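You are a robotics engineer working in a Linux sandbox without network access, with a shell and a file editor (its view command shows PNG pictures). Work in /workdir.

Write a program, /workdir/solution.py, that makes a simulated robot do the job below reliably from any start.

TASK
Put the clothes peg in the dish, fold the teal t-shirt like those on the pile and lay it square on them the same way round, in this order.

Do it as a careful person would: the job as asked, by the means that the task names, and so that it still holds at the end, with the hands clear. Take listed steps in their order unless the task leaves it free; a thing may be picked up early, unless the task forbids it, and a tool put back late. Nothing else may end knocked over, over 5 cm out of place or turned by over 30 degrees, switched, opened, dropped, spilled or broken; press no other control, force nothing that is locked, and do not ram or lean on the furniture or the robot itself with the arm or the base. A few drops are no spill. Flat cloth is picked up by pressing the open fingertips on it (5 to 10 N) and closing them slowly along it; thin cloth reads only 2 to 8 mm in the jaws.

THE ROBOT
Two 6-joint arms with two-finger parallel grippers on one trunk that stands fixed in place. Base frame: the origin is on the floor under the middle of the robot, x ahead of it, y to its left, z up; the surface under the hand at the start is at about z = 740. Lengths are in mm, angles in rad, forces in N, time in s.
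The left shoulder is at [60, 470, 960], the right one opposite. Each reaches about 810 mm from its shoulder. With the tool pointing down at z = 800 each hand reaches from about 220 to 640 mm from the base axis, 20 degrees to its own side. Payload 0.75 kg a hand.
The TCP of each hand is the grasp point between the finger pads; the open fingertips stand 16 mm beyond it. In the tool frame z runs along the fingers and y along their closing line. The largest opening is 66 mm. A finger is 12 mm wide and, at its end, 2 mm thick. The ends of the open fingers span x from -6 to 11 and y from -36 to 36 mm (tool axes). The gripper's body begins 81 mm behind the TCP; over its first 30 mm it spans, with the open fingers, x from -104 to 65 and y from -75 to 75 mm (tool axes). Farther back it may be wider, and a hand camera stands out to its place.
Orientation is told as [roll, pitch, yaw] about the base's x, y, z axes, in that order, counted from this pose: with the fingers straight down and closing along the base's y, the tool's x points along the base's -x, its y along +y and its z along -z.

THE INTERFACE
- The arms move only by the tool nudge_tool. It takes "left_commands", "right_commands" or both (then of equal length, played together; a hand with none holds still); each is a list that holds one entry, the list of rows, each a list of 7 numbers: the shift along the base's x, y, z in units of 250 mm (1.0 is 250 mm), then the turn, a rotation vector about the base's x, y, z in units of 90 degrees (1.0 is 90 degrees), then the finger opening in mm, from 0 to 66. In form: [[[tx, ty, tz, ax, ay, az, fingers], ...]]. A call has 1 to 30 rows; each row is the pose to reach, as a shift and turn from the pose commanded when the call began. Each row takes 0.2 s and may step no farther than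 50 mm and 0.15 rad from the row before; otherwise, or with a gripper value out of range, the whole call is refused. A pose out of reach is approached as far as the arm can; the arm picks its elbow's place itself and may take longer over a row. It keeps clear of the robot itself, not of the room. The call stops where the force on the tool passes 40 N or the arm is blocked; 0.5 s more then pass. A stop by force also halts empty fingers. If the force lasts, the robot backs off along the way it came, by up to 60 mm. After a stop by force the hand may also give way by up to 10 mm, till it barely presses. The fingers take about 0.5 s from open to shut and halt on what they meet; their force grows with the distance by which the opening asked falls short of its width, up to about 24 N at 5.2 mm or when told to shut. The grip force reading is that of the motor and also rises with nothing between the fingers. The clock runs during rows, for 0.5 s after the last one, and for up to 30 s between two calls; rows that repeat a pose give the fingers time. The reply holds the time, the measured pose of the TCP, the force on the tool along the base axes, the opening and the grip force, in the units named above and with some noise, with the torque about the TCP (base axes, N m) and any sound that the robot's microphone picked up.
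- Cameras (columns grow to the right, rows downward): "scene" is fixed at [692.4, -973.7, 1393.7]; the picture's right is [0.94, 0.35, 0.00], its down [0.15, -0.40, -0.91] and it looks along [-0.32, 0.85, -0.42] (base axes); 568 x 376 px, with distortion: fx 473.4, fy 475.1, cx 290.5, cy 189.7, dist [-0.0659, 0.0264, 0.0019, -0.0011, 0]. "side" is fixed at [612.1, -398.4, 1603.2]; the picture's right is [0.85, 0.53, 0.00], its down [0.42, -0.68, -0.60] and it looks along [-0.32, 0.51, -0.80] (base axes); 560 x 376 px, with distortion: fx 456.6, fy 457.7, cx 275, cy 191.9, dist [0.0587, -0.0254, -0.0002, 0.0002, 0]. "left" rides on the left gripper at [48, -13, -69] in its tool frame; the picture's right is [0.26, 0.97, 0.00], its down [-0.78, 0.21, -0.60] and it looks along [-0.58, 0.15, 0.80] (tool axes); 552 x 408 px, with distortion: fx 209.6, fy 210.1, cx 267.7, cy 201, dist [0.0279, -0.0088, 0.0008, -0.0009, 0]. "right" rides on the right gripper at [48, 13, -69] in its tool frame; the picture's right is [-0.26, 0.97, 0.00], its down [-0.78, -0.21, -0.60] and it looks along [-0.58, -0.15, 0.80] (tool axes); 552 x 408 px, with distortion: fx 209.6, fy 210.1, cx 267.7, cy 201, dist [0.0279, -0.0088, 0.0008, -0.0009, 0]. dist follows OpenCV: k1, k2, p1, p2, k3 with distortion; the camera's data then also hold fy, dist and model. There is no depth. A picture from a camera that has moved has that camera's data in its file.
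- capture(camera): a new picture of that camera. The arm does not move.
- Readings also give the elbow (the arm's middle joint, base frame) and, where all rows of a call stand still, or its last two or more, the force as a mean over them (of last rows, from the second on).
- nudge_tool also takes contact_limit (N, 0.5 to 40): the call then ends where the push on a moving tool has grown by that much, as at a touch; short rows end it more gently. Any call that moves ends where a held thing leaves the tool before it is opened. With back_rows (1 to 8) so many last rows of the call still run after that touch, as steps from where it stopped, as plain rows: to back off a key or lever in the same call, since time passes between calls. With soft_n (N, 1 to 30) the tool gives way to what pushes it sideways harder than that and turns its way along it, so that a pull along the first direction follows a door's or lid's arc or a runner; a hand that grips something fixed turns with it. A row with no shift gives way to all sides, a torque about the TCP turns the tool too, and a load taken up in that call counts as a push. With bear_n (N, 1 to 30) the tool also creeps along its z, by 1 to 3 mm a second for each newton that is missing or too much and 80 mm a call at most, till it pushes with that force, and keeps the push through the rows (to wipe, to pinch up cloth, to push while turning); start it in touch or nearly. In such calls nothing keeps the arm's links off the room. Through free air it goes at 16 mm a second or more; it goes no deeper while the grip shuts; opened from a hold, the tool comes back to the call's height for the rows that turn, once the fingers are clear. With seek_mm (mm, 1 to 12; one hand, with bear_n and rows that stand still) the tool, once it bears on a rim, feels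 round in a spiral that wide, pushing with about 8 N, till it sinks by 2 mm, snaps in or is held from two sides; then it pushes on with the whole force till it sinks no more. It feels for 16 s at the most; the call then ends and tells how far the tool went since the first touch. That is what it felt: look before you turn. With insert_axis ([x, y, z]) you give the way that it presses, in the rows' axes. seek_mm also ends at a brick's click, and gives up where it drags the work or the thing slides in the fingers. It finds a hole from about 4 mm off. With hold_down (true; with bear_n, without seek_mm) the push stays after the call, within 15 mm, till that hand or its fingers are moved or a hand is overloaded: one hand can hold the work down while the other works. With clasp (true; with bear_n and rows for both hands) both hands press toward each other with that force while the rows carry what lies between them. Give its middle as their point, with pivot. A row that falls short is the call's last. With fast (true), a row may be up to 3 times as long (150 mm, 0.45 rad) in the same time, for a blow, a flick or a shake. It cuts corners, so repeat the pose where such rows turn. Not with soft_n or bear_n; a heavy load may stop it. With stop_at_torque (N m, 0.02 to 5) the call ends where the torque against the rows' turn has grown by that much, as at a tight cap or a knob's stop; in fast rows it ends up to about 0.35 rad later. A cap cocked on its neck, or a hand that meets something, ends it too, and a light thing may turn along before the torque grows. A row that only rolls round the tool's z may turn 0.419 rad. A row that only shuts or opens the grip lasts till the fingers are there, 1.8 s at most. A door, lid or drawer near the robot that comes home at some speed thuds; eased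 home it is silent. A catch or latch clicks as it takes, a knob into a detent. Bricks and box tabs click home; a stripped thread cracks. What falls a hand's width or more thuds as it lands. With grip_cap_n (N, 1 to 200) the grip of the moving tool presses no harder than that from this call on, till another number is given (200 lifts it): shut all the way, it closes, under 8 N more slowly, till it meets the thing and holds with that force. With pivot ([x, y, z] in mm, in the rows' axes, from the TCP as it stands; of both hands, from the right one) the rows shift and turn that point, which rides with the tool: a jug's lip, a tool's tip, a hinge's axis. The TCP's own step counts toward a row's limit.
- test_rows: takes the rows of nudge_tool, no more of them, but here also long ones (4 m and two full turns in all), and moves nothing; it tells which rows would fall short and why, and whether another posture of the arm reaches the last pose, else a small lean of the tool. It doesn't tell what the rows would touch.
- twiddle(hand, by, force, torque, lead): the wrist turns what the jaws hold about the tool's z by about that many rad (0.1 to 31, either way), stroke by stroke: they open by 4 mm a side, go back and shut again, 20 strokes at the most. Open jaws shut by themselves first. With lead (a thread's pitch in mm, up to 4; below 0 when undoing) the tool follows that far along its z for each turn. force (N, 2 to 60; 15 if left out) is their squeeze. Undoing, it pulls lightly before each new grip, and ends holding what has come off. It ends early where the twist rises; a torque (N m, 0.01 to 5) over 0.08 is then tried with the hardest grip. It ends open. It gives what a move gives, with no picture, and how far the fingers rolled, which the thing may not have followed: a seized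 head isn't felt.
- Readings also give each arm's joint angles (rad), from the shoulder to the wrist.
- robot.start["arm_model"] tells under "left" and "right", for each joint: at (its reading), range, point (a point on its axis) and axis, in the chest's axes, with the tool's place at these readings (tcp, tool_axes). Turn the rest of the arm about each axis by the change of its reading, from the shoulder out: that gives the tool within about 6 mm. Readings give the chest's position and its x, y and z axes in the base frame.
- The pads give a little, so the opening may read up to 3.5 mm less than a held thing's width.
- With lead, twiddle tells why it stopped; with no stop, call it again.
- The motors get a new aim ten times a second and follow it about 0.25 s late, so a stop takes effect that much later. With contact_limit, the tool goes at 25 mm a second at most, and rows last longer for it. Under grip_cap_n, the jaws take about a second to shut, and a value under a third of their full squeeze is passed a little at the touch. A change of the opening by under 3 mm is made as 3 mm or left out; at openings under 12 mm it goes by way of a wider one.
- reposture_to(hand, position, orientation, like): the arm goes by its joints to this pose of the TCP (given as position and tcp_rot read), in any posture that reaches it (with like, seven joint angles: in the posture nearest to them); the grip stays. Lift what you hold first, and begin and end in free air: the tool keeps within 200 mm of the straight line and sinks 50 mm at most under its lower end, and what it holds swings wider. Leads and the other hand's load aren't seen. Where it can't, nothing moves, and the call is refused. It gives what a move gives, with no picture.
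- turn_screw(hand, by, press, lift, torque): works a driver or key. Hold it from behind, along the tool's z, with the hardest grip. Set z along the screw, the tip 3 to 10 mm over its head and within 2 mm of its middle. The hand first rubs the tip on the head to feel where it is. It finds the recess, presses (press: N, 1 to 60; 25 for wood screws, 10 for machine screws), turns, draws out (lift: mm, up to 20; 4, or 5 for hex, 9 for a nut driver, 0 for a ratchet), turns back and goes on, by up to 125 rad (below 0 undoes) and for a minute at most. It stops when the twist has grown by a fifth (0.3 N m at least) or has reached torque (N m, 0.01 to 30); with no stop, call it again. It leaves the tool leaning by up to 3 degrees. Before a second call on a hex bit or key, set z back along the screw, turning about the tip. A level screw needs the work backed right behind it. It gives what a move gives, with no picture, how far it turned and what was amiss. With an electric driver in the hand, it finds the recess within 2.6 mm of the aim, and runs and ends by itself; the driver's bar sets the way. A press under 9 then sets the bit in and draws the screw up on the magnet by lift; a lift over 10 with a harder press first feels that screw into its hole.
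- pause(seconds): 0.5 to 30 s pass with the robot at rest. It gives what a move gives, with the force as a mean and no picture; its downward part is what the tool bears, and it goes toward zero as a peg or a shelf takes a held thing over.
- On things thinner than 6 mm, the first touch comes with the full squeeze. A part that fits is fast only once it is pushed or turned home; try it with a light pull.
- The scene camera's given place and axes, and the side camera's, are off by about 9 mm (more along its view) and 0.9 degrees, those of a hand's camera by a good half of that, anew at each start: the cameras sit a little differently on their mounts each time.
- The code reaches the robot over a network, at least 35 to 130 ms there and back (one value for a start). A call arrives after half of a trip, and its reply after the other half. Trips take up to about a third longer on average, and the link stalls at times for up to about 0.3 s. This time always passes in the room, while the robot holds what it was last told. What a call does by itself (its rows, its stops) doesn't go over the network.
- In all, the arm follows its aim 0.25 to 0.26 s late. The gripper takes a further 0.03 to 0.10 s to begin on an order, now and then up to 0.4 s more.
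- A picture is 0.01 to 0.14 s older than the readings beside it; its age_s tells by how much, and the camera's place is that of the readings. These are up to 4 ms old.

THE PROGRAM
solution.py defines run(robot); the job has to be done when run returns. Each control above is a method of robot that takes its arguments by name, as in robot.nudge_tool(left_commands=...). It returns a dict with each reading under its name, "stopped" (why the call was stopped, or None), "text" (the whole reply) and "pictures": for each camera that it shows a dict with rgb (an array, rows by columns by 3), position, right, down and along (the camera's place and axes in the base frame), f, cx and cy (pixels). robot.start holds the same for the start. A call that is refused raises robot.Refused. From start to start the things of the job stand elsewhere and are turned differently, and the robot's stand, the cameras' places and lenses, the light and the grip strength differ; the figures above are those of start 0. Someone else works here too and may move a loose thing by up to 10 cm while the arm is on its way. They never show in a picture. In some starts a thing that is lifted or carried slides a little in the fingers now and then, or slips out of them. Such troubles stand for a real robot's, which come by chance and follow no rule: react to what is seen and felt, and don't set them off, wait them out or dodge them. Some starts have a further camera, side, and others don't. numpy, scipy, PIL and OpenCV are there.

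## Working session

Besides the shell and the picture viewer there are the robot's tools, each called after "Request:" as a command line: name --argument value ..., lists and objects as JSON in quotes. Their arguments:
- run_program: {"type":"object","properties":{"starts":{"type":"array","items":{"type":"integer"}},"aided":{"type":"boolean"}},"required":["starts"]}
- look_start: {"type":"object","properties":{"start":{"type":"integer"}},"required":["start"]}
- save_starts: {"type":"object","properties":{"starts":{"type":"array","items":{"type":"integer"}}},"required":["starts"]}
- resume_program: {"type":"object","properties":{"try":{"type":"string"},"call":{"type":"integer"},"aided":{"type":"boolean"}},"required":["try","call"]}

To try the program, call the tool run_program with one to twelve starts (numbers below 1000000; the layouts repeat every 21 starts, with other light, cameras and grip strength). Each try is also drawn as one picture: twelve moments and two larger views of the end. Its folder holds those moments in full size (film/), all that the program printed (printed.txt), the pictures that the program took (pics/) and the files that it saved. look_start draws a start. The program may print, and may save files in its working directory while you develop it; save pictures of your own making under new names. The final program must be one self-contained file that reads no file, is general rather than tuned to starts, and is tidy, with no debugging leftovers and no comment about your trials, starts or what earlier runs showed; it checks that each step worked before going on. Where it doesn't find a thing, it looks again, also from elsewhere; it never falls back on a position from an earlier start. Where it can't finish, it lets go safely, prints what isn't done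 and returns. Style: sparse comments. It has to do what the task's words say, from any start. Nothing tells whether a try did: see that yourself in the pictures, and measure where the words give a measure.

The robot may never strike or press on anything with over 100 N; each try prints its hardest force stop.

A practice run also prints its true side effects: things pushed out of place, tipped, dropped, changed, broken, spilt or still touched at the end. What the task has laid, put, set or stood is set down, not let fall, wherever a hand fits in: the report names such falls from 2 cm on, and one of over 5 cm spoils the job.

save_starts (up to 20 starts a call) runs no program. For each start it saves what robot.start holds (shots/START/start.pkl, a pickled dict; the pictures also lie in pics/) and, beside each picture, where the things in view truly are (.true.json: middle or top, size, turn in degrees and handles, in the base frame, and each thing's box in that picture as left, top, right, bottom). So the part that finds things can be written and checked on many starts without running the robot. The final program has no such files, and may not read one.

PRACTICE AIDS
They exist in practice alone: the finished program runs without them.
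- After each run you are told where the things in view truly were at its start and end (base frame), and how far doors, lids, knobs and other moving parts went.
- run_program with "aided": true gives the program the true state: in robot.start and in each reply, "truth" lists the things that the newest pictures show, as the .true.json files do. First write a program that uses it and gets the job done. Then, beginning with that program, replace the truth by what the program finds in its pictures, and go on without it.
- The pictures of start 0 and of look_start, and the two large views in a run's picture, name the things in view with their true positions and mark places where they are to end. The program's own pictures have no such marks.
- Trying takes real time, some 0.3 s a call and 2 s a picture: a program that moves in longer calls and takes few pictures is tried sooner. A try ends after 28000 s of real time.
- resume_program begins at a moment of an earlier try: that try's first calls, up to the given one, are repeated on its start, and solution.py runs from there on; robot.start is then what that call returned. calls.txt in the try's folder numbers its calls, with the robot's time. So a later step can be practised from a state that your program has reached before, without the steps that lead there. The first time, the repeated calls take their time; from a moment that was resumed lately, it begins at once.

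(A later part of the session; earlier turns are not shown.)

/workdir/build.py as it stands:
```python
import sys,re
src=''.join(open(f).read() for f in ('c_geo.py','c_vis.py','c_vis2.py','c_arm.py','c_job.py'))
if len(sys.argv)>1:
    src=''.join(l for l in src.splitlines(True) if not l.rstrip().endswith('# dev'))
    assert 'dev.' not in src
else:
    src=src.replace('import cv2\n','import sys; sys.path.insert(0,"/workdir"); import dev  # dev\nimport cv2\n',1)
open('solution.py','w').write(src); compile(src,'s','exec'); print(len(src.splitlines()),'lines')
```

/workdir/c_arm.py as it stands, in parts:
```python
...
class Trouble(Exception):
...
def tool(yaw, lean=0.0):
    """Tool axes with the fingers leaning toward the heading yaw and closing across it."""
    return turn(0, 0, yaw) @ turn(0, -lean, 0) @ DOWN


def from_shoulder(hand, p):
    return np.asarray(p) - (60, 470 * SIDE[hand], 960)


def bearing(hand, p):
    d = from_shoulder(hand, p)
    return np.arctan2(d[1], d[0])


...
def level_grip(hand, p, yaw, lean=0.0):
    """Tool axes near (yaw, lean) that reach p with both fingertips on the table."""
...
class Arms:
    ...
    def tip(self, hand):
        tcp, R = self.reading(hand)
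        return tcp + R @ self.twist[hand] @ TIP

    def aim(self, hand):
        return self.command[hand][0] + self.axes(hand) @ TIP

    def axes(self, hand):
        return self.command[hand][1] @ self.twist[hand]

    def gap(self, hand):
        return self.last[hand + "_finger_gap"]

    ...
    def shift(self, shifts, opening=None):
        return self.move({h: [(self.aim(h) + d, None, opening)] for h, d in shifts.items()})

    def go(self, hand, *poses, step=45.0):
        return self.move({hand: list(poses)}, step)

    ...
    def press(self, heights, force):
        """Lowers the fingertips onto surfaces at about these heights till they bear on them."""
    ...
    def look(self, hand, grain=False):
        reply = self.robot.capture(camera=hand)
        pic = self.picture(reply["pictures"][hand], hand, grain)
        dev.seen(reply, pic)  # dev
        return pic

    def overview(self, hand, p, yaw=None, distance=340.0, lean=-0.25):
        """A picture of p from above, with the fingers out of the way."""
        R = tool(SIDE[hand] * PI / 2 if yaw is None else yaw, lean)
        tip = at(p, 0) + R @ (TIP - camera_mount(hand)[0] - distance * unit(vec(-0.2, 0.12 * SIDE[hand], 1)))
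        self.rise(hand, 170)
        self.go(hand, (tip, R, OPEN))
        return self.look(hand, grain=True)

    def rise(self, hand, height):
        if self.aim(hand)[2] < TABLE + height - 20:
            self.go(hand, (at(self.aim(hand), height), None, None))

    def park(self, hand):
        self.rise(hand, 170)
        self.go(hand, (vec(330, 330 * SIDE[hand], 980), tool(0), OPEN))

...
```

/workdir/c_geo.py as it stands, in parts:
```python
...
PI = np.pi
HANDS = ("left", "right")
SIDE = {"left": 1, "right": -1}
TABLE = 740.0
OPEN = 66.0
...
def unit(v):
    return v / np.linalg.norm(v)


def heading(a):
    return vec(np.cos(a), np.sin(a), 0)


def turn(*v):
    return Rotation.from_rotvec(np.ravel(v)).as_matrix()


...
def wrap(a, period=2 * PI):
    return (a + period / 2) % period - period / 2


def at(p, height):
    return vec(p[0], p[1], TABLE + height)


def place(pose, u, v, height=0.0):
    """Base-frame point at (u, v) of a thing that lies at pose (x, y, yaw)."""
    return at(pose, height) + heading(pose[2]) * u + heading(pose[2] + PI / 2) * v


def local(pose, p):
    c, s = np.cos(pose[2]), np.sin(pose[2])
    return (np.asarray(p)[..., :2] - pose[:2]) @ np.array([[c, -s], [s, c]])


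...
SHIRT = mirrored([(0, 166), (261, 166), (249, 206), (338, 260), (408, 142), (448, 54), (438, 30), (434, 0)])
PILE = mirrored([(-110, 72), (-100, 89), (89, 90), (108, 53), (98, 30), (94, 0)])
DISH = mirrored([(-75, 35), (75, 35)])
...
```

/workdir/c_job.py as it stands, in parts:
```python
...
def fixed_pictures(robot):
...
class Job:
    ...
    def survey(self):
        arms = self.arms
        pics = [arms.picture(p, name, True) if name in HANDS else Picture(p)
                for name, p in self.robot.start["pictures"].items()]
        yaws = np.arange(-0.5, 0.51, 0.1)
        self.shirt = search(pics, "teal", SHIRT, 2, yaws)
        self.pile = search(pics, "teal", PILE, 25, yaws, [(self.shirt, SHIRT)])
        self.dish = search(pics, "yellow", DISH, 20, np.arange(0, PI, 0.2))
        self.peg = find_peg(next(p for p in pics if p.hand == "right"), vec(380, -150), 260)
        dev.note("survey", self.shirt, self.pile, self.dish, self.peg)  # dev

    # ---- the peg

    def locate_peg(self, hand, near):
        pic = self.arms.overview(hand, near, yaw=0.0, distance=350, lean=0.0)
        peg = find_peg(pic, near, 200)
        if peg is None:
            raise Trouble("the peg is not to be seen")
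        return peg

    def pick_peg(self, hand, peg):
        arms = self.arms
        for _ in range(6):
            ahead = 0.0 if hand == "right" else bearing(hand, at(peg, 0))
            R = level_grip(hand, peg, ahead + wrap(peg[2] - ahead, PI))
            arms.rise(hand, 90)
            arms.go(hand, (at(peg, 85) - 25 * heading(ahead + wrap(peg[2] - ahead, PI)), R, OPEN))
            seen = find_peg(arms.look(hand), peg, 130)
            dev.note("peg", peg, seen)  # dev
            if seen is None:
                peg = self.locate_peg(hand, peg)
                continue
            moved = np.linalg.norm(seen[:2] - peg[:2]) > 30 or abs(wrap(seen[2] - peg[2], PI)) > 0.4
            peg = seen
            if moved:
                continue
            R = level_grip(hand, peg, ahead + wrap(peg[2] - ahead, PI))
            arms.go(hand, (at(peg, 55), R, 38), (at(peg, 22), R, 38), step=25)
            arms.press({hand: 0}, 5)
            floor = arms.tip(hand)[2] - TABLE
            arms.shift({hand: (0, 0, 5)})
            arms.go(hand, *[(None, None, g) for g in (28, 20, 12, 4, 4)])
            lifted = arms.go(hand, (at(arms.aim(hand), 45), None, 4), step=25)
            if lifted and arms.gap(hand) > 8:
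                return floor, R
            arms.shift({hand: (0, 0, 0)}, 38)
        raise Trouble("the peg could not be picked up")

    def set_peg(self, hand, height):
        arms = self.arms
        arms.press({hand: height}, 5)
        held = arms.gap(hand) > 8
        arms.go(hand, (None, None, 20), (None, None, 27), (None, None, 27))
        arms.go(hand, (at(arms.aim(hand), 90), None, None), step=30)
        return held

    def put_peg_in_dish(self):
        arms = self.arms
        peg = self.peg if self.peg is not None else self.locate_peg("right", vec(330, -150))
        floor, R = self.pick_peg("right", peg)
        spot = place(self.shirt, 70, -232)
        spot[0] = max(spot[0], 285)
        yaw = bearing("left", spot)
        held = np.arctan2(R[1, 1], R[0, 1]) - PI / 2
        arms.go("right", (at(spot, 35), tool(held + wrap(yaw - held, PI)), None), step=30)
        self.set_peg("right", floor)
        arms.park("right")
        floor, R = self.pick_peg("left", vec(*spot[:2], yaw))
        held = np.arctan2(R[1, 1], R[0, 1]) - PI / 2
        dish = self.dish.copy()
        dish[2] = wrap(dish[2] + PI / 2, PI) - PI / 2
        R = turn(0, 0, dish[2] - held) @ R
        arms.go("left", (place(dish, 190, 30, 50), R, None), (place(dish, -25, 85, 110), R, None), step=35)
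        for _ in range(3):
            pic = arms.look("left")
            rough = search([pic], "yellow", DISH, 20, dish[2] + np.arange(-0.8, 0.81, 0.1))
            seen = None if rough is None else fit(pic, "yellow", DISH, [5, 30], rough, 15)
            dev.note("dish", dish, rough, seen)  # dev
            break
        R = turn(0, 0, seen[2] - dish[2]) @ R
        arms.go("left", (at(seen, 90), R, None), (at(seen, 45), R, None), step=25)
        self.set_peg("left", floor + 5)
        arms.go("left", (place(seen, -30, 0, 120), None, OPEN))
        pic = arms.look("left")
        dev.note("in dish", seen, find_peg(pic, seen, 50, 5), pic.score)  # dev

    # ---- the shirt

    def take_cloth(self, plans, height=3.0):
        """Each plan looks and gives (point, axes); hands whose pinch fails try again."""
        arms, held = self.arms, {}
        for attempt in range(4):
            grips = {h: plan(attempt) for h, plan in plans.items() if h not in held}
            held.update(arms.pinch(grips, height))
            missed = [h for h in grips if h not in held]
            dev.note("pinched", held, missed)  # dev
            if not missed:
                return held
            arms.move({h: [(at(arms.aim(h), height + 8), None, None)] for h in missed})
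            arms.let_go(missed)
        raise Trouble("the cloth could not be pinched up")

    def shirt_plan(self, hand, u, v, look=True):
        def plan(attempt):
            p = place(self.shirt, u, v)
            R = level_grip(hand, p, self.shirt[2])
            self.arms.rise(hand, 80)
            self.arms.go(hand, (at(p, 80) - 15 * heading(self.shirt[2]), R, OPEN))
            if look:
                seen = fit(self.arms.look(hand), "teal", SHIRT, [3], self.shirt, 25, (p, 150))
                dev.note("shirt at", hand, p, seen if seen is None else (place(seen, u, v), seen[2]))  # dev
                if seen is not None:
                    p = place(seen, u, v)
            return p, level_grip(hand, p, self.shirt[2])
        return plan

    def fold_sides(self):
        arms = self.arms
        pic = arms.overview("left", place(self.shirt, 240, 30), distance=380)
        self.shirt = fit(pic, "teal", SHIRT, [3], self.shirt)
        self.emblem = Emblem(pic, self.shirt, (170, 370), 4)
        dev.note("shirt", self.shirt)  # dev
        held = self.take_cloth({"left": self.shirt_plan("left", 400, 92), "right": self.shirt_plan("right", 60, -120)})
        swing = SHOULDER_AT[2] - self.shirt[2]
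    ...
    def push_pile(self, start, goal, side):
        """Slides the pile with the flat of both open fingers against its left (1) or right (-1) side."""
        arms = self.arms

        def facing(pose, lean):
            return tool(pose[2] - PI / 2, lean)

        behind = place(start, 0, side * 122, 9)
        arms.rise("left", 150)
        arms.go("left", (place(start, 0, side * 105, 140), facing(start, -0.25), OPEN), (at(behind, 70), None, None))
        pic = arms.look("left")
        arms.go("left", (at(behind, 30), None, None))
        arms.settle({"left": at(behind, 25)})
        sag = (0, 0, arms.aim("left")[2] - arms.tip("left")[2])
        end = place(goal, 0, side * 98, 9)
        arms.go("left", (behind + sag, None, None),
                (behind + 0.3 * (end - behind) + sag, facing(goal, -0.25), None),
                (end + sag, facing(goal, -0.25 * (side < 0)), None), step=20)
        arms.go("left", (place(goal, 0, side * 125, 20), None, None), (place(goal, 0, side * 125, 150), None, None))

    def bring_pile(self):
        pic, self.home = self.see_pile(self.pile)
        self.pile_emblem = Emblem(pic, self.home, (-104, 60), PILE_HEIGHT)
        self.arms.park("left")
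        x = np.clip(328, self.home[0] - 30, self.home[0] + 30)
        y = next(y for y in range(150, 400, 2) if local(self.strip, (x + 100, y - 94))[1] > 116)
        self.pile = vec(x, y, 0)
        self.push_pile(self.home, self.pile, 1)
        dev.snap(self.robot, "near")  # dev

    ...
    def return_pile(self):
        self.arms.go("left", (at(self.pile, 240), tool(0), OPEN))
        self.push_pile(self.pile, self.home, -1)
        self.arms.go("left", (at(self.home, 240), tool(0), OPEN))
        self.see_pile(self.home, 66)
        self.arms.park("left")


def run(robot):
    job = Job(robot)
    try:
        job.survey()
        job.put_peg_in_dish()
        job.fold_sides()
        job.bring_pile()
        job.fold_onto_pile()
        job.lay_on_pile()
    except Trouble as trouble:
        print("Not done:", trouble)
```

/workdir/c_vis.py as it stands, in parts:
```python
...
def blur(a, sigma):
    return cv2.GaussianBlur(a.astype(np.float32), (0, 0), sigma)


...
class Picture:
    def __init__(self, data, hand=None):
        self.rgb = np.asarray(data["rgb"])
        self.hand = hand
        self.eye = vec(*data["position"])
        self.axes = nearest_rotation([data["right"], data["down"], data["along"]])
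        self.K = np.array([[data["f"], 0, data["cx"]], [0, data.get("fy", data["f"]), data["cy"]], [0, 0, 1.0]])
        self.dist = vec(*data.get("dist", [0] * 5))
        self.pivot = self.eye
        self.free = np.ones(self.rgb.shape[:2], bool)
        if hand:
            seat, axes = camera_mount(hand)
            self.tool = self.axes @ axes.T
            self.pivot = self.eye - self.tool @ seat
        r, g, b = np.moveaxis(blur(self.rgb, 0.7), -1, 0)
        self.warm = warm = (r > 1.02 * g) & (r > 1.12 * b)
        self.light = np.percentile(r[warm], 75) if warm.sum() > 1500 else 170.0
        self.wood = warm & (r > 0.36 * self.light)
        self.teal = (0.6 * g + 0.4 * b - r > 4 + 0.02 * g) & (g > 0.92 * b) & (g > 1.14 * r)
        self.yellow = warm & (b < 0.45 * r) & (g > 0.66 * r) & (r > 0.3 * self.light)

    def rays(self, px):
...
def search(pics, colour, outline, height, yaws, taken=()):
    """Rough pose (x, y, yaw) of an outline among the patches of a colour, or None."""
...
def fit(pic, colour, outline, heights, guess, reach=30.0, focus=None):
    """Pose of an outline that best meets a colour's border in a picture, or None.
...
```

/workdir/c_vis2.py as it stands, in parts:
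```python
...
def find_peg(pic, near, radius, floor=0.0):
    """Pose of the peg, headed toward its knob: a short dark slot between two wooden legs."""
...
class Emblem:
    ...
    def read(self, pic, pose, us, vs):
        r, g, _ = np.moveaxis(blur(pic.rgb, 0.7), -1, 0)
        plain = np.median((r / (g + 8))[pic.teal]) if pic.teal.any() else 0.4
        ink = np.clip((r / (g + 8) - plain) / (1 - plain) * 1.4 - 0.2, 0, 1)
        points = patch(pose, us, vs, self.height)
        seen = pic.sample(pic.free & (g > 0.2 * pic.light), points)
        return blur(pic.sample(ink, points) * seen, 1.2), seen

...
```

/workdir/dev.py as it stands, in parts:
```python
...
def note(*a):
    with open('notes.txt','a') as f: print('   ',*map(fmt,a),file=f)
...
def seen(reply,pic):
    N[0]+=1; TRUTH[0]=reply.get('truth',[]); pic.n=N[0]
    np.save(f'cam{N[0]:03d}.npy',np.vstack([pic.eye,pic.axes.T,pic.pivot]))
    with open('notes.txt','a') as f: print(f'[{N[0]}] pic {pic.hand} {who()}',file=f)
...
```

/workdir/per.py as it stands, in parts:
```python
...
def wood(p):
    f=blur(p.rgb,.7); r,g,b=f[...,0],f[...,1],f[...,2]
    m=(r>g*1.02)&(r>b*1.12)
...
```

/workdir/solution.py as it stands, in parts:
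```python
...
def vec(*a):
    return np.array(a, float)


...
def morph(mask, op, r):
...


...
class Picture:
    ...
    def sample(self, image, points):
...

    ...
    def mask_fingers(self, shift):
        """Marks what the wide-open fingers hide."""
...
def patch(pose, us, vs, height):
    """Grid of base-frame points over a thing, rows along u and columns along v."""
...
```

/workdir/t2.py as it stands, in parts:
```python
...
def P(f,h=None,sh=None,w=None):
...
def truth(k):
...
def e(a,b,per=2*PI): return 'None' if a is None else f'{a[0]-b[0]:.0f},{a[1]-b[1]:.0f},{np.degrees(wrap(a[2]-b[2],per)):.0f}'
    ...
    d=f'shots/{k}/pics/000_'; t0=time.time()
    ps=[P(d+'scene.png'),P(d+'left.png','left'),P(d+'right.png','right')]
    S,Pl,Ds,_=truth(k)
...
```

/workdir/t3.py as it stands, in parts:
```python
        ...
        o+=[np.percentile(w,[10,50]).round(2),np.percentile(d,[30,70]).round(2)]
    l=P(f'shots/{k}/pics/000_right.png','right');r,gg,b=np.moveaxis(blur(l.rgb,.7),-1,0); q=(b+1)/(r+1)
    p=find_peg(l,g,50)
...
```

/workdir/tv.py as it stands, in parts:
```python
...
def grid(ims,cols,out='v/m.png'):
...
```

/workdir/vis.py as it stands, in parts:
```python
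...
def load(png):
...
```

Request:
run_program --starts '[0,25,43,65]' --aided true

```text
start 0: the program crashed; ended at 37 s after 25 calls; force stops 0; side effects: class peg is still touched; picture: runs/010_start0/film.png
truly, at the start (base frame, mm): clothes peg middle [393.0, -178.0, 748.0], turned 162.0 degrees; class dish top [545.0, 460.0, 745.0], turned -90.0 degrees; teal t-shirt middle [468.0, 90.0, 742.0], its own corners (two of the hem, then the upper outer ends) [[237.0, 257.0, 742.0], [237.0, -76.0, 742.0], [583.0, -162.0, 743.0], [583.0, 342.0, 743.0]], the middle of its top edge [671.0, 90.0, 742.0], 100% lying open; folded teal t-shirt middle [361.0, 442.0, 771.0], turned -84.0 degrees; folded teal t-shirt middle [361.0, 448.0, 750.0], turned -87.0 degrees; dish middle [545.0, 460.0, 755.0], turned -90.0 degrees; napkin middle [440.0, -330.0, 755.0], its own corners [[436.0, -238.0, 741.0], [396.0, -324.0, 741.0], [435.0, -487.0, 741.0], [569.0, -301.0, 741.0]], 31% lying open; flavour card middle [255.0, -410.0, 773.0], turned -90.0 degrees
truly, at the end (base frame, mm): clothes peg middle [603.0, 490.0, 846.0], turned 92.0 degrees; class dish top [545.0, 460.0, 745.0], turned -90.0 degrees; teal t-shirt middle [468.0, 90.0, 742.0], its own corners (two of the hem, then the upper outer ends) [[237.0, 257.0, 742.0], [237.0, -76.0, 742.0], [583.0, -162.0, 743.0], [583.0, 342.0, 743.0]], the middle of its top edge [671.0, 90.0, 742.0], 100% lying open; dish middle [545.0, 460.0, 755.0], turned -90.0 degrees; folded teal t-shirt middle [361.0, 442.0, 771.0], turned -84.0 degrees; flavour card middle [255.0, -410.0, 773.0], turned -90.0 degrees; napkin middle [440.0, -330.0, 755.0], its own corners [[436.0, -238.0, 741.0],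 [396.0, -324.0, 741.0], [435.0, -487.0, 741.0], [569.0, -301.0, 741.0]], 31% lying open; folded teal t-shirt middle [361.0, 448.0, 750.0], turned -87.0 degrees; iced petit four middle [277.0, -530.0, 764.0], turned -96.0 degrees; iced petit four middle [277.0, -607.0, 763.0], turned -92.0 degrees; sample plate middle [277.0, -645.0, 743.0], turned -90.0 degrees; iced petit four middle [277.0, -684.0, 763.0], turned -86.0 degrees
Traceback (most recent call last):
  File "solution.py", line 903, in run
    job.put_peg_in_dish()
    ~~~~~~~~~~~~~~~~~~~^^
  File "solution.py", line 716, in put_peg_in_dish
    R = turn(0, 0, seen[2] - dish[2]) @ R
                   ~~~~^^^
TypeError: 'NoneType' object is not subscriptable

start 25: the program crashed; ended at 35 s after 24 calls; force stops 0; side effects: class peg is still touched; picture: runs/010_start25/film.png
truly, at the start (base frame, mm): clothes peg middle [334.0, -112.0, 748.0], turned 7.0 degrees; class dish top [545.0, 460.0, 745.0], turned -90.0 degrees; teal t-shirt middle [468.0, 90.0, 742.0], its own corners (two of the hem, then the upper outer ends) [[237.0, 257.0, 742.0], [237.0, -76.0, 742.0], [583.0, -162.0, 743.0], [583.0, 342.0, 743.0]], the middle of its top edge [671.0, 90.0, 742.0], 100% lying open; folded teal t-shirt middle [363.0, 433.0, 771.0], turned -85.0 degrees; folded teal t-shirt middle [364.0, 439.0, 750.0], turned -88.0 degrees; dish middle [545.0, 460.0, 755.0], turned -90.0 degrees; napkin middle [440.0, -330.0, 755.0], its own corners [[436.0, -238.0, 741.0], [396.0, -324.0, 741.0], [435.0, -487.0, 741.0], [569.0, -301.0, 741.0]], 31% lying open; door lever middle [39.0, 672.0, 1021.0], turned to -0.0 degrees (shut 0.0, open 40.0)
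truly, at the end (base frame, mm): clothes peg middle [621.0, 473.0, 851.0], turned -88.0 degrees; class dish top [545.0, 460.0, 745.0], turned -90.0 degrees; teal t-shirt middle [468.0, 90.0, 742.0], its own corners (two of the hem, then the upper outer ends) [[237.0, 257.0, 742.0], [237.0, -76.0, 742.0], [583.0, -162.0, 743.0], [583.0, 342.0, 743.0]], the middle of its top edge [671.0, 90.0, 742.0], 100% lying open; dish middle [545.0, 460.0, 755.0], turned -90.0 degrees; flavour card middle [255.0, -410.0, 773.0], turned -90.0 degrees; napkin middle [440.0, -330.0, 755.0], its own corners [[436.0, -238.0, 741.0], [396.0, -324.0, 741.0], [435.0, -487.0, 741.0], [569.0, -301.0, 741.0]], 31% lying open; folded teal t-shirt middle [363.0, 433.0, 771.0], turned -85.0 degrees; folded teal t-shirt middle [364.0, 439.0, 750.0], turned -88.0 degrees; iced petit four middle [277.0, -530.0, 764.0], turned -96.0 degrees; iced petit four middle [277.0, -607.0, 763.0], turned -92.0 degrees; sample plate middle [277.0, -645.0, 743.0], turned -90.0 degrees; iced petit four middle [277.0, -684.0, 763.0], turned -86.0 degrees
truly, parts that move: door lever turns from 0 (shut) to 40 (open) degrees: -0 at the start, -0 to -0 on the way, -0 at the end
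Traceback (most recent call last):
  File "solution.py", line 903, in run
    job.put_peg_in_dish()
    ~~~~~~~~~~~~~~~~~~~^^
  File "solution.py", line 716, in put_peg_in_dish
    R = turn(0, 0, seen[2] - dish[2]) @ R
                   ~~~~^^^
TypeError: 'NoneType' object is not subscriptable

start 43: the program crashed; ended at 34 s after 23 calls; force stops 0; side effects: class peg is still touched; picture: runs/010_start43/film.png
truly, at the start (base frame, mm): clothes peg middle [304.0, -147.0, 748.0], turned 124.0 degrees; class dish top [495.0, 460.0, 745.0], turned -90.0 degrees; teal t-shirt middle [418.0, 90.0, 742.0], its own corners (two of the hem, then the upper outer ends) [[187.0, 257.0, 742.0], [187.0, -76.0, 742.0], [533.0, -162.0, 743.0], [533.0, 342.0, 743.0]], the middle of its top edge [621.0, 90.0, 742.0], 100% lying open; folded teal t-shirt middle [309.0, 442.0, 771.0], turned -86.0 degrees; folded teal t-shirt middle [310.0, 447.0, 750.0], turned -89.0 degrees; dish middle [495.0, 460.0, 755.0], turned -90.0 degrees
truly, at the end (base frame, mm): clothes peg middle [561.0, 486.0, 849.0], turned 90.0 degrees; class dish top [495.0, 460.0, 745.0], turned -90.0 degrees; teal t-shirt middle [418.0, 90.0, 742.0], its own corners (two of the hem, then the upper outer ends) [[187.0, 257.0, 742.0], [187.0, -76.0, 742.0], [533.0, -162.0, 743.0], [533.0, 342.0, 743.0]], the middle of its top edge [621.0, 90.0, 742.0], 100% lying open; dish middle [495.0, 460.0, 755.0], turned -90.0 degrees; napkin middle [390.0, -330.0, 755.0], its own corners [[386.0, -238.0, 741.0], [346.0, -324.0, 741.0], [385.0, -487.0, 741.0], [519.0, -301.0, 741.0]], 31% lying open; folded teal t-shirt middle [309.0, 442.0, 771.0], turned -86.0 degrees; flavour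 card middle [205.0, -410.0, 773.0], turned -90.0 degrees; folded teal t-shirt middle [310.0, 447.0, 750.0], turned -89.0 degrees; iced petit four middle [227.0, -530.0, 764.0], turned -96.0 degrees; iced petit four middle [227.0, -607.0, 763.0], turned -92.0 degrees; sample plate middle [227.0, -645.0, 743.0], turned -90.0 degrees; iced petit four middle [227.0, -684.0, 763.0], turned -86.0 degrees
Traceback (most recent call last):
  File "solution.py", line 903, in run
    job.put_peg_in_dish()
    ~~~~~~~~~~~~~~~~~~~^^
  File "solution.py", line 716, in put_peg_in_dish
    R = turn(0, 0, seen[2] - dish[2]) @ R
                   ~~~~^^^
TypeError: 'NoneType' object is not subscriptable

start 65: the program crashed; ended at 36 s after 23 calls; force stops 0; side effects: class peg is still touched; picture: runs/010_start65/film.png
truly, at the start (base frame, mm): clothes peg middle [289.0, -187.0, 748.0], turned 62.0 degrees; class dish top [545.0, 560.0, 745.0], turned -90.0 degrees; teal t-shirt middle [468.0, 190.0, 742.0], its own corners (two of the hem, then the upper outer ends) [[237.0, 356.0, 742.0], [237.0, 23.0, 742.0], [583.0, -63.0, 743.0], [583.0, 442.0, 743.0]], the middle of its top edge [671.0, 190.0, 742.0], 100% lying open; folded teal t-shirt middle [354.0, 548.0, 771.0], turned -87.0 degrees; napkin middle [440.0, -230.0, 755.0], its own corners [[436.0, -138.0, 741.0], [396.0, -224.0, 741.0], [434.0, -387.0, 741.0], [569.0, -201.0, 741.0]], 31% lying open; folded teal t-shirt middle [354.0, 553.0, 750.0], turned -90.0 degrees; flavour card middle [255.0, -310.0, 773.0], turned -90.0 degrees; dish middle [545.0, 560.0, 755.0], turned -90.0 degrees
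truly, at the end (base frame, mm): clothes peg middle [624.0, 557.0, 851.0], turned 69.0 degrees; class dish top [545.0, 560.0, 745.0], turned -90.0 degrees; teal t-shirt middle [468.0, 190.0, 742.0], its own corners (two of the hem, then the upper outer ends) [[237.0, 356.0, 742.0], [237.0, 23.0, 742.0], [583.0, -63.0, 743.0], [583.0, 442.0, 743.0]], the middle of its top edge [671.0, 190.0, 742.0], 100% lying open; dish middle [545.0, 560.0, 755.0], turned -90.0 degrees; flavour card middle [255.0, -310.0, 773.0], turned -90.0 degrees; iced petit four middle [277.0, -430.0, 764.0], turned -96.0 degrees; folded teal t-shirt middle [354.0, 548.0, 771.0], turned -87.0 degrees; napkin middle [440.0, -230.0, 755.0], its own corners [[436.0, -138.0, 741.0], [396.0, -224.0, 741.0], [434.0, -387.0, 741.0], [569.0, -201.0, 741.0]], 31% lying open; folded teal t-shirt middle [354.0, 553.0, 750.0], turned -90.0 degrees; iced petit four middle [277.0, -507.0, 763.0], turned -92.0 degrees; sample plate middle [277.0, -545.0, 743.0], turned -90.0 degrees; iced petit four middle [277.0, -584.0, 763.0], turned -86.0 degrees; iced petit four middle [277.0, -661.0, 763.0], turned -87.0 degrees
Traceback (most recent call last):
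  File "solution.py", line 903, in run
    job.put_peg_in_dish()
    ~~~~~~~~~~~~~~~~~~~^^
  File "solution.py", line 716, in put_peg_in_dish
    R = turn(0, 0, seen[2] - dish[2]) @ R
                   ~~~~^^^
TypeError: 'NoneType' object is not subscriptable
```

```bash
cd /workdir && cat > rp.py <<'E'
from solution import *
import glob,cv2
from vis import load
from tv import grid
def shots(run):
    """corrected hand pictures of a run: list of (call, Picture)"""
    fs=sorted(f for f in glob.glob(f'runs/{run}/pics/*.png') if f.endswith(('left.png','right.png')) and '/000_' not in f)
    cs=sorted(glob.glob(f'runs/{run}/cam*.npy')); out=[]
    L=[l for l in open(f'runs/{run}/notes.txt') if l.startswith('    look')]
    for f,c in zip(fs,cs):
        h=f.split('_')[-1][:-4]; p=Picture(load(f),h); a=np.load(c)
        m=[l for l in L if f'look {h}' in l][-1].split()[-1]
        p.mask_fingers(np.zeros(3) if m=='None' else vec(*eval(m)))
        p.eye,p.axes,p.pivot=a[0],a[1:4].T,a[4]; p.n=int(c[-7:-4]); p.f=f; out.append(p)
    return out
def masks(p,s=.6):
    im=p.rgb[:,:,::-1].copy(); 
    for m,c in ((p.yellow,(0,0,255)),(p.teal,(255,255,0)),(p.wood,(255,0,255))):
        im[m&~morph(m,cv2.MORPH_ERODE,1)]=c
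    return cv2.resize(im,None,fx=s,fy=s,interpolation=cv2.INTER_AREA)
def frame(p,pose,h,us=(150,-150),vs=(130,-130),s=1.):
    return p.sample(p.rgb[:,:,::-1],patch(pose,np.arange(*us,-s),np.arange(*vs,-s),h)).astype(np.uint8)
def draw(im,outline,u0=150,v0=130,s=1.,c=(0,0,255)):
    cv2.polylines(im,[np.int32(np.rint((vec(u0,v0)-outline)[:,::-1]/s))],True,c,1); return im
E
grep -h "dish \[" runs/010*/notes.txt; python3 -c "
from rp import *
grid([masks(shots(f'010_start{s}')[-1]) for s in (0,25,43,65)],4)"
```

```text
    dish [526,462,-1.54] None None
    dish [538,462,-1.54] None None
    dish [484,456,-1.54] None None
    dish [538,564,-1.94] None None
```

View /workdir/v/m.png

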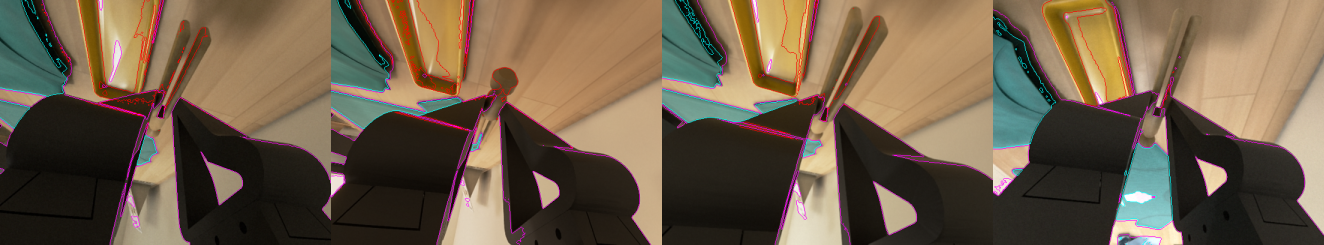

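```bash
cd /workdir && python3 - <<'E'
def sub(f,a,b):
    s=open(f).read(); assert a in s,(f,a); open(f,'w').write(s.replace(a,b,1))
sub('c_vis.py','''        self.yellow = warm & (b < 0.45 * r) & (g > 0.66 * r) & (r > 0.3 * self.light)
''','''        hue = (g - b) / np.maximum(r - b, 1)
        usual = np.median(hue[self.wood]) if self.wood.any() else 0.5
        self.yellow = warm & (b < 0.5 * r) & (hue > min(usual + 0.1, 0.68)) & (r > 0.25 * self.light)
        self.dish = np.zeros(warm.shape, np.uint8)
        walls = morph(morph(self.yellow, cv2.MORPH_OPEN, 1), cv2.MORPH_CLOSE, 2).astype(np.uint8)
        for line in cv2.findContours(walls, cv2.RETR_EXTERNAL, cv2.CHAIN_APPROX_SIMPLE)[0]:
            cv2.fillConvexPoly(self.dish, cv2.convexHull(line), 1)
        self.dish = self.dish > 0
''')
s=open('c_job.py').read().replace('"yellow"','"dish"'); open('c_job.py','w').write(s)
sub('c_job.py','(place(dish, -25, 85, 110), R, None), step=35)','(place(dish, -5, 85, 160), tool(dish[2]), None), step=35)')
sub('c_job.py','''        R = turn(0, 0, seen[2] - dish[2]) @ R
''','''        seen = dish if seen is None else seen
        R = turn(0, 0, seen[2] - dish[2]) @ R
''')
E
python3 build.py; sed -i 's/(p.yellow,/(p.dish,/' rp.py; cat > t3.py <<'E'
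from t2 import *
import rp
for k in range(20):
    d=f'shots/{k}/pics/000_'
    ps=[P(d+'scene.png'),P(d+'left.png','left')]
    S,Pl,Ds,_=truth(k)
    q=search(ps,'dish',DISH,20,np.arange(0,PI,.2))
    s=search(ps,'teal',SHIRT,2,np.arange(-.5,.51,.1))
    p=search(ps,'teal',PILE,25,np.arange(-.5,.51,.1),[(s,SHIRT)])
    print(k,e(q,Ds,PI),q is not None and e(fit(ps[1],'dish',DISH,[3,30],q),Ds,PI),e(fit(ps[1],'teal',PILE,[8,30],p),Pl),end=' | ')
ims=[]
for s in (0,25,43,65):
    p=rp.shots(f'010_start{s}')[-1]; ims.append(rp.masks(p))
    q=search([p],'dish',DISH,20,np.arange(0,PI,.1)); print(q,fit(p,'dish',DISH,[5,30],q,15))
grid(ims,4)
E
python3 t3.py
```

```text
917 lines
0 -19,8,2 -4,11,1 -19,10,-3 | 1 -5,2,-10 -1,8,-6 -8,2,-2 | 2 None False -16,9,-3 | 3 13,0,2 21,6,-2 6,-2,3 | 4 -1,2,2 None -3,8,-3 | 5 -7,2,2 0,1,-1 -5,2,-0 | 6 None False 1,2,2 | 7 11,-4,2 23,5,1 7,-1,-3 | 8 None False -9,13,-4 | 9 -1,8,2 -0,-2,3 1,-2,0 | 10 -7,2,2 10,-3,1 0,-2,-1 | 11 -7,8,2 -2,11,2 -2,4,-1 | 12 7,2,2 16,5,0 12,-5,2 | 13 None False 3,4,1 | 14 29,92,-10 None 4,8,-2 | 15 -1,4,2 -10,6,0 -12,0,-4 | 16 -1,-58,2 None -3,5,-0 | 17 11,14,-21 None -13,9,-3 | 18 None False -18,6,-1 | 19 5,2,2 18,1,1 6,0,1 | Traceback (most recent call last):
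  File "/workdir/t3.py", line 14, in <module>
    q=search([p],'dish',DISH,20,np.arange(0,PI,.1)); print(q,fit(p,'dish',DISH,[5,30],q,15))
                                                             ~~~^^^^^^^^^^^^^^^^^^^^^^^^^^^
  File "<string>", line 284, in fit
  File "<string>", line 48, in place
  File "<string>", line 43, in at
TypeError: 'NoneType' object is not subscriptable
```

View /workdir/v/m.png

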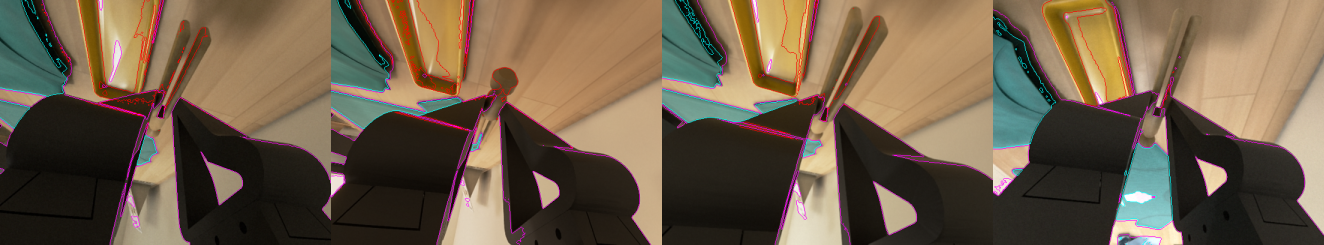

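```bash
cd /workdir && cat > t3.py <<'E'
from t2 import *
import rp
ims=[[],[],[],[]]
ps=[]
for k,c in ((2,'scene'),(6,'left'),(8,'scene'),(13,'left'),(14,'scene'),(18,'left'),(18,'scene')):
    p=P(f'shots/{k}/pics/000_{c}.png',None if c=='scene' else c); ps.append((p,truth(k)[2]))
for s in (0,43): ps.append((rp.shots(f'010_start{s}')[-1],truth(s%21)[2]))
for p,D in ps:
    pts=patch(D,np.arange(-110,110,1.5),np.arange(-90,90,1.5),15)
    r,g,b=np.moveaxis(blur(p.rgb,.7),-1,0)
    hue=(g-b)/np.maximum(r-b,1)
    ims[0].append(p.sample(p.rgb[:,:,::-1],pts).astype(np.uint8))
    for i,a in ((1,(hue-.3)/.7),(2,1-b/(r+1)),(3,p.dish*.5+p.yellow*.5)):
        ims[i].append(cv2.applyColorMap(np.uint8(np.clip(p.sample(a,pts),0,1)*255),cv2.COLORMAP_JET))
    print(np.median(hue[p.wood]).round(2),end=' ')
grid(sum(ims,[]),9)
E
python3 t3.py
```

```text
0.57 0.62 0.59 0.55 0.52 0.57 0.64 0.57 0.58 
```

View /workdir/v/m.png

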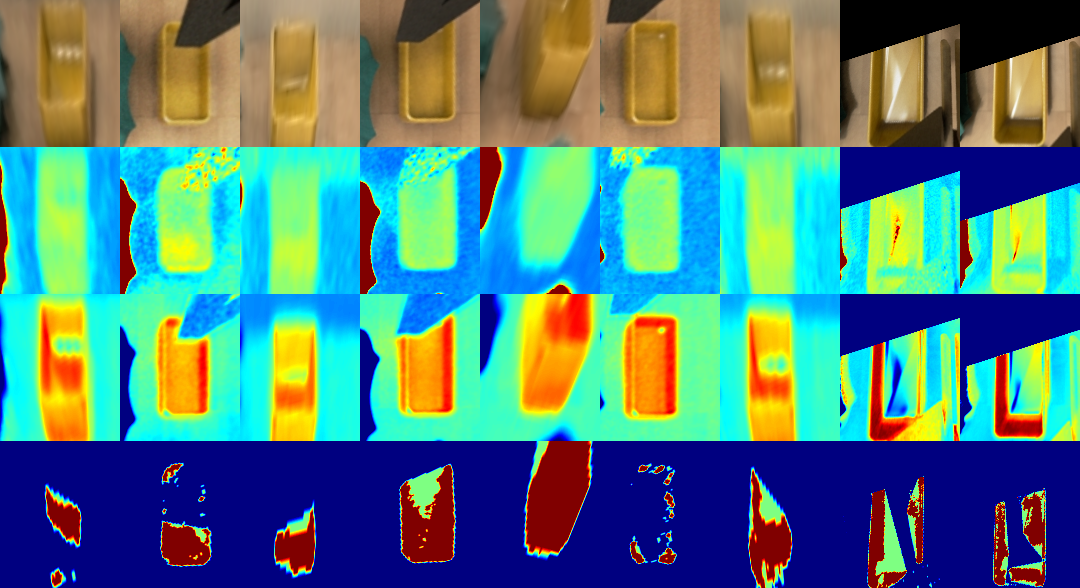

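```bash
cd /workdir && python3 - <<'E'
def sub(f,a,b):
    s=open(f).read(); assert a in s,(f,a); open(f,'w').write(s.replace(a,b,1))
sub('c_vis.py','''        hue = (g - b) / np.maximum(r - b, 1)
        usual = np.median(hue[self.wood]) if self.wood.any() else 0.5
        self.yellow = warm & (b < 0.5 * r) & (hue > min(usual + 0.1, 0.68)) & (r > 0.25 * self.light)
''','''        self.yellow = warm & (b < 0.45 * r) & (g - b > 0.57 * (r - b)) & (r > 0.25 * self.light)
''')
E
python3 build.py; cat > t3.py <<'E'
from t2 import *
import rp
for k in range(20):
    d=f'shots/{k}/pics/000_'
    ps=[P(d+'scene.png'),P(d+'left.png','left')]
    S,Pl,Ds,_=truth(k)
    q=search(ps,'dish',DISH,20,np.arange(0,PI,.2))
    print(k,e(q,Ds,PI),q is not None and e(fit(ps[1],'dish',DISH,[3,30],q),Ds,PI),end=' | ')
ims=[]
for s in (0,25,43,65):
    p=rp.shots(f'010_start{s}')[-1]; ims.append(rp.masks(p))
    q=search([p],'dish',DISH,20,np.arange(0,PI,.1)); print(q,q is not None and fit(p,'dish',DISH,[5,30],q,15))
grid(ims,4)
E
python3 t3.py
```

```text
915 lines
0 -19,2,2 -16,2,-0 | 1 -11,-4,2 -10,-4,-1 | 2 -7,-2,-21 -12,0,-3 | 3 7,0,2 6,-1,1 | 4 -1,-4,2 None | 5 -13,2,2 -11,2,0 | 6 -1,32,2 -4,32,4 | 7 11,-10,2 10,-4,-0 | 8 -13,-16,2 -7,8,2 | 9 -1,2,2 -1,-0,1 | 10 -7,2,2 2,-1,0 | 11 -13,8,2 -11,8,1 | 12 7,2,2 8,-1,0 | 13 1,2,2 -0,1,1 | 14 5,2,-10 4,3,-0 | 15 -1,-2,2 -11,-6,0 | 16 -7,-10,2 -3,2,1 | 17 11,92,-10 None | 18 -17,-4,2 -17,-1,1 | 19 5,2,2 6,2,1 | [568.  432.    1.9] None
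[538.  438.    1.5] None
[502.  444.    1.4] [503.12400933 450.91674692   1.54809028]
[544.  552.    1.6] [543.80039833 547.21514947   1.530171  ]
```

```bash
cd /workdir && python3 - <<'E'
s=open('c_job.py').read()
a=s.index('    # ---- the peg'); b=s.index('    # ---- the shirt')
s=s[:a]+'''    # ---- the peg

    def locate_peg(self, near):
        """Looks near a point first, then all over the table."""
        spots = [vec(330, -170), vec(480, -220), vec(340, 100), vec(560, 80), vec(360, 330), vec(560, 400)]
        for spot in ([] if near is None else [near]) + spots:
            hand = "left" if spot[1] > -40 else "right"
            self.arms.park(other(hand))
            pic = self.arms.overview(hand, spot, yaw=0.0, distance=350, lean=0.0)
            peg = find_peg(pic, spot, 260)
            if peg is not None:
                return peg
        raise Trouble("the peg is nowhere to be seen")

    def peg_grip(self, hand, peg):
        ahead = 0.0 if hand == "right" else bearing(hand, at(peg, 0))
        return level_grip(hand, peg, ahead + wrap(peg[2] - ahead, PI))

    def peg_hand(self, peg):
        def awkwardness(hand):
            try:
                return abs(heading(peg[2]) @ self.peg_grip(hand, peg)[:, 1])
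            except Trouble:
                return 2

        return "left" if awkwardness("left") <= max(0.2, awkwardness("right")) else "right"

    def pick_peg(self, hand, peg):
        """Gives the height at which the fingertips met the table under it, or None."""
        arms, R = self.arms, self.peg_grip(hand, peg)
        arms.go(hand, (at(peg, 55), R, 40), (at(peg, 22), R, 40), step=25)
        arms.press({hand: 0}, 5)
        floor = arms.tip(hand)[2] - TABLE
        arms.shift({hand: (0, 0, 5)})
        arms.go(hand, *[(None, None, g) for g in (28, 20, 12, 4, 4)])
        if arms.go(hand, (at(arms.aim(hand), 45), None, 4), step=25) and arms.gap(hand) > 8:
            return floor
        arms.shift({hand: (0, 0, 0)}, 40)

    def set_peg(self, hand, height):
        arms = self.arms
        arms.press({hand: height}, 5)
        arms.go(hand, (None, None, 20), (None, None, 27), (None, None, 27))
        arms.go(hand, (at(arms.aim(hand), 90), None, None), step=30)

    def relay_peg(self, floor):
        """The right hand cannot reach the dish, so it sets the peg down for the left one."""
        spot = place(self.shirt, 70, -232)
        spot[0] = max(spot[0], 285)
        yaw, now = bearing("left", spot), yaw_of(self.arms.axes("right"))
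        if self.arms.go("right", (at(spot, 35), tool(now + wrap(yaw - now, PI)), None), step=30):
            self.set_peg("right", floor)
        return vec(*self.arms.tip("right")[:2], yaw)

    def see_dish(self):
        """Finds the dish from beside it, where the held peg does not hide it."""
        for height in (150, 150, 260, 150, 260, 150):
            dish = vec(*self.dish[:2], wrap(self.dish[2] + PI / 2, PI) - PI / 2)
            if not self.arms.go("left", (place(dish, 0, 85, height), tool(dish[2]), None), step=35):
                return None
            pics = [self.arms.look("left")]
            rough = search(pics, "dish", DISH, 20, np.arange(-PI, 0, 0.1))
            seen = None if rough is None else fit(pics[0], "dish", DISH, [5, 30], rough, 15)
            dev.note("dish", dish, rough, seen)  # dev
            if rough is None:
                rough = search(pics + fixed_pictures(self.robot), "dish", DISH, 20, np.arange(-PI, 0, 0.1))
            self.dish = next(d for d in (seen, rough, dish) if d is not None)
            if seen is not None and height < 200 and np.linalg.norm(seen[:2] - dish[:2]) < 35:
                return seen
        raise Trouble("the dish is not to be seen")

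    def deliver_peg(self, floor):
        arms, R = self.arms, self.arms.axes("left")
        way = unit(at(self.dish, 0) - at(arms.tip("left"), 0))
        if arms.go("left", (at(self.dish, 55) - 170 * way, None, None), step=35) and self.see_dish() is not None:
            R = turn(0, 0, self.dish[2] - yaw_of(R)) @ R
            if arms.go("left", (at(self.dish, 100), R, None), (at(self.dish, 42), R, None), step=25):
                self.set_peg("left", floor + 5)
        return vec(*arms.tip("left")[:2], yaw_of(arms.axes("left")))

    def put_peg_in_dish(self):
        arms = self.arms
        peg = self.locate_peg(None) if self.peg is None else self.peg
        for _ in range(14):
            hand = self.peg_hand(peg)
            R = self.peg_grip(hand, peg)
            arms.park(other(hand))
            arms.rise(hand, 90)
            arms.go(hand, (at(peg, 95) - 20 * heading(yaw_of(R)), R, OPEN))
            pic = arms.look(hand)
            seen = find_peg(pic, peg, 130)
            dev.note("peg", hand, peg, seen, pic.score)  # dev
            if seen is None:
                peg = self.locate_peg(peg)
                continue
            if (np.abs(local(self.dish, seen)) < (35, 24)).all():
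                return
            stayed = np.linalg.norm(seen[:2] - peg[:2]) < 35 and abs(wrap(seen[2] - peg[2], PI)) < 0.4
            peg = seen
            floor = self.pick_peg(hand, peg) if stayed else None
            if floor is not None:
                peg = self.deliver_peg(floor) if hand == "left" else self.relay_peg(floor)
        raise Trouble("the peg would not go into the dish")

'''+s[b:]
open('c_job.py','w').write(s)
def sub(f,a,b):
    s=open(f).read(); assert a in s,(f,a); open(f,'w').write(s.replace(a,b,1))
sub('c_arm.py','''def from_shoulder''','''def yaw_of(R):
    return np.arctan2(-R[0, 1], R[1, 1])


def other(hand):
    return HANDS[hand == "left"]


def from_shoulder''')
sub('c_arm.py','''        self.rise(hand, 170)
        self.go(hand, (vec(330, 330 * SIDE[hand], 980), tool(0), OPEN))
''','''        if SIDE[hand] * self.aim(hand)[1] < 290 or self.aim(hand)[2] < TABLE + 170:
            self.rise(hand, 130)
            self.go(hand, (vec(330, 330 * SIDE[hand], TABLE + 240), tool(0), OPEN))
''')
sub('c_job.py','''        self.arms.park("left")
        x = np.clip''','''        x = np.clip''')
sub('c_job.py','''        self.arms.go("left", (at(self.pile, 240), tool(0), OPEN))
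''','')
sub('c_job.py','''        self.arms.go("left", (at(self.home, 240), tool(0), OPEN))
''','')
sub('c_job.py','''        arms.go("left", (place(start, 0, side * 105, 140), facing(start, -0.25), OPEN), (at(behind, 70), None, None))
        pic = arms.look("left")
        arms.go("left", (at(behind, 30), None, None))
''','''        arms.go("left", (place(start, 0, side * 30, 190), facing(start, -0.25), OPEN),
                (place(start, 0, side * 105, 140), None, None), (at(behind, 70), None, None))
        pic = arms.look("left")
        arms.go("left", (at(behind, 30), None, None))
''')
sub('c_job.py','''    except Trouble as trouble:
''','''    except Exception as trouble:
        import traceback; dev.note(traceback.format_exc())  # dev
''')
E
python3 build.py
```

```text
951 lines
```

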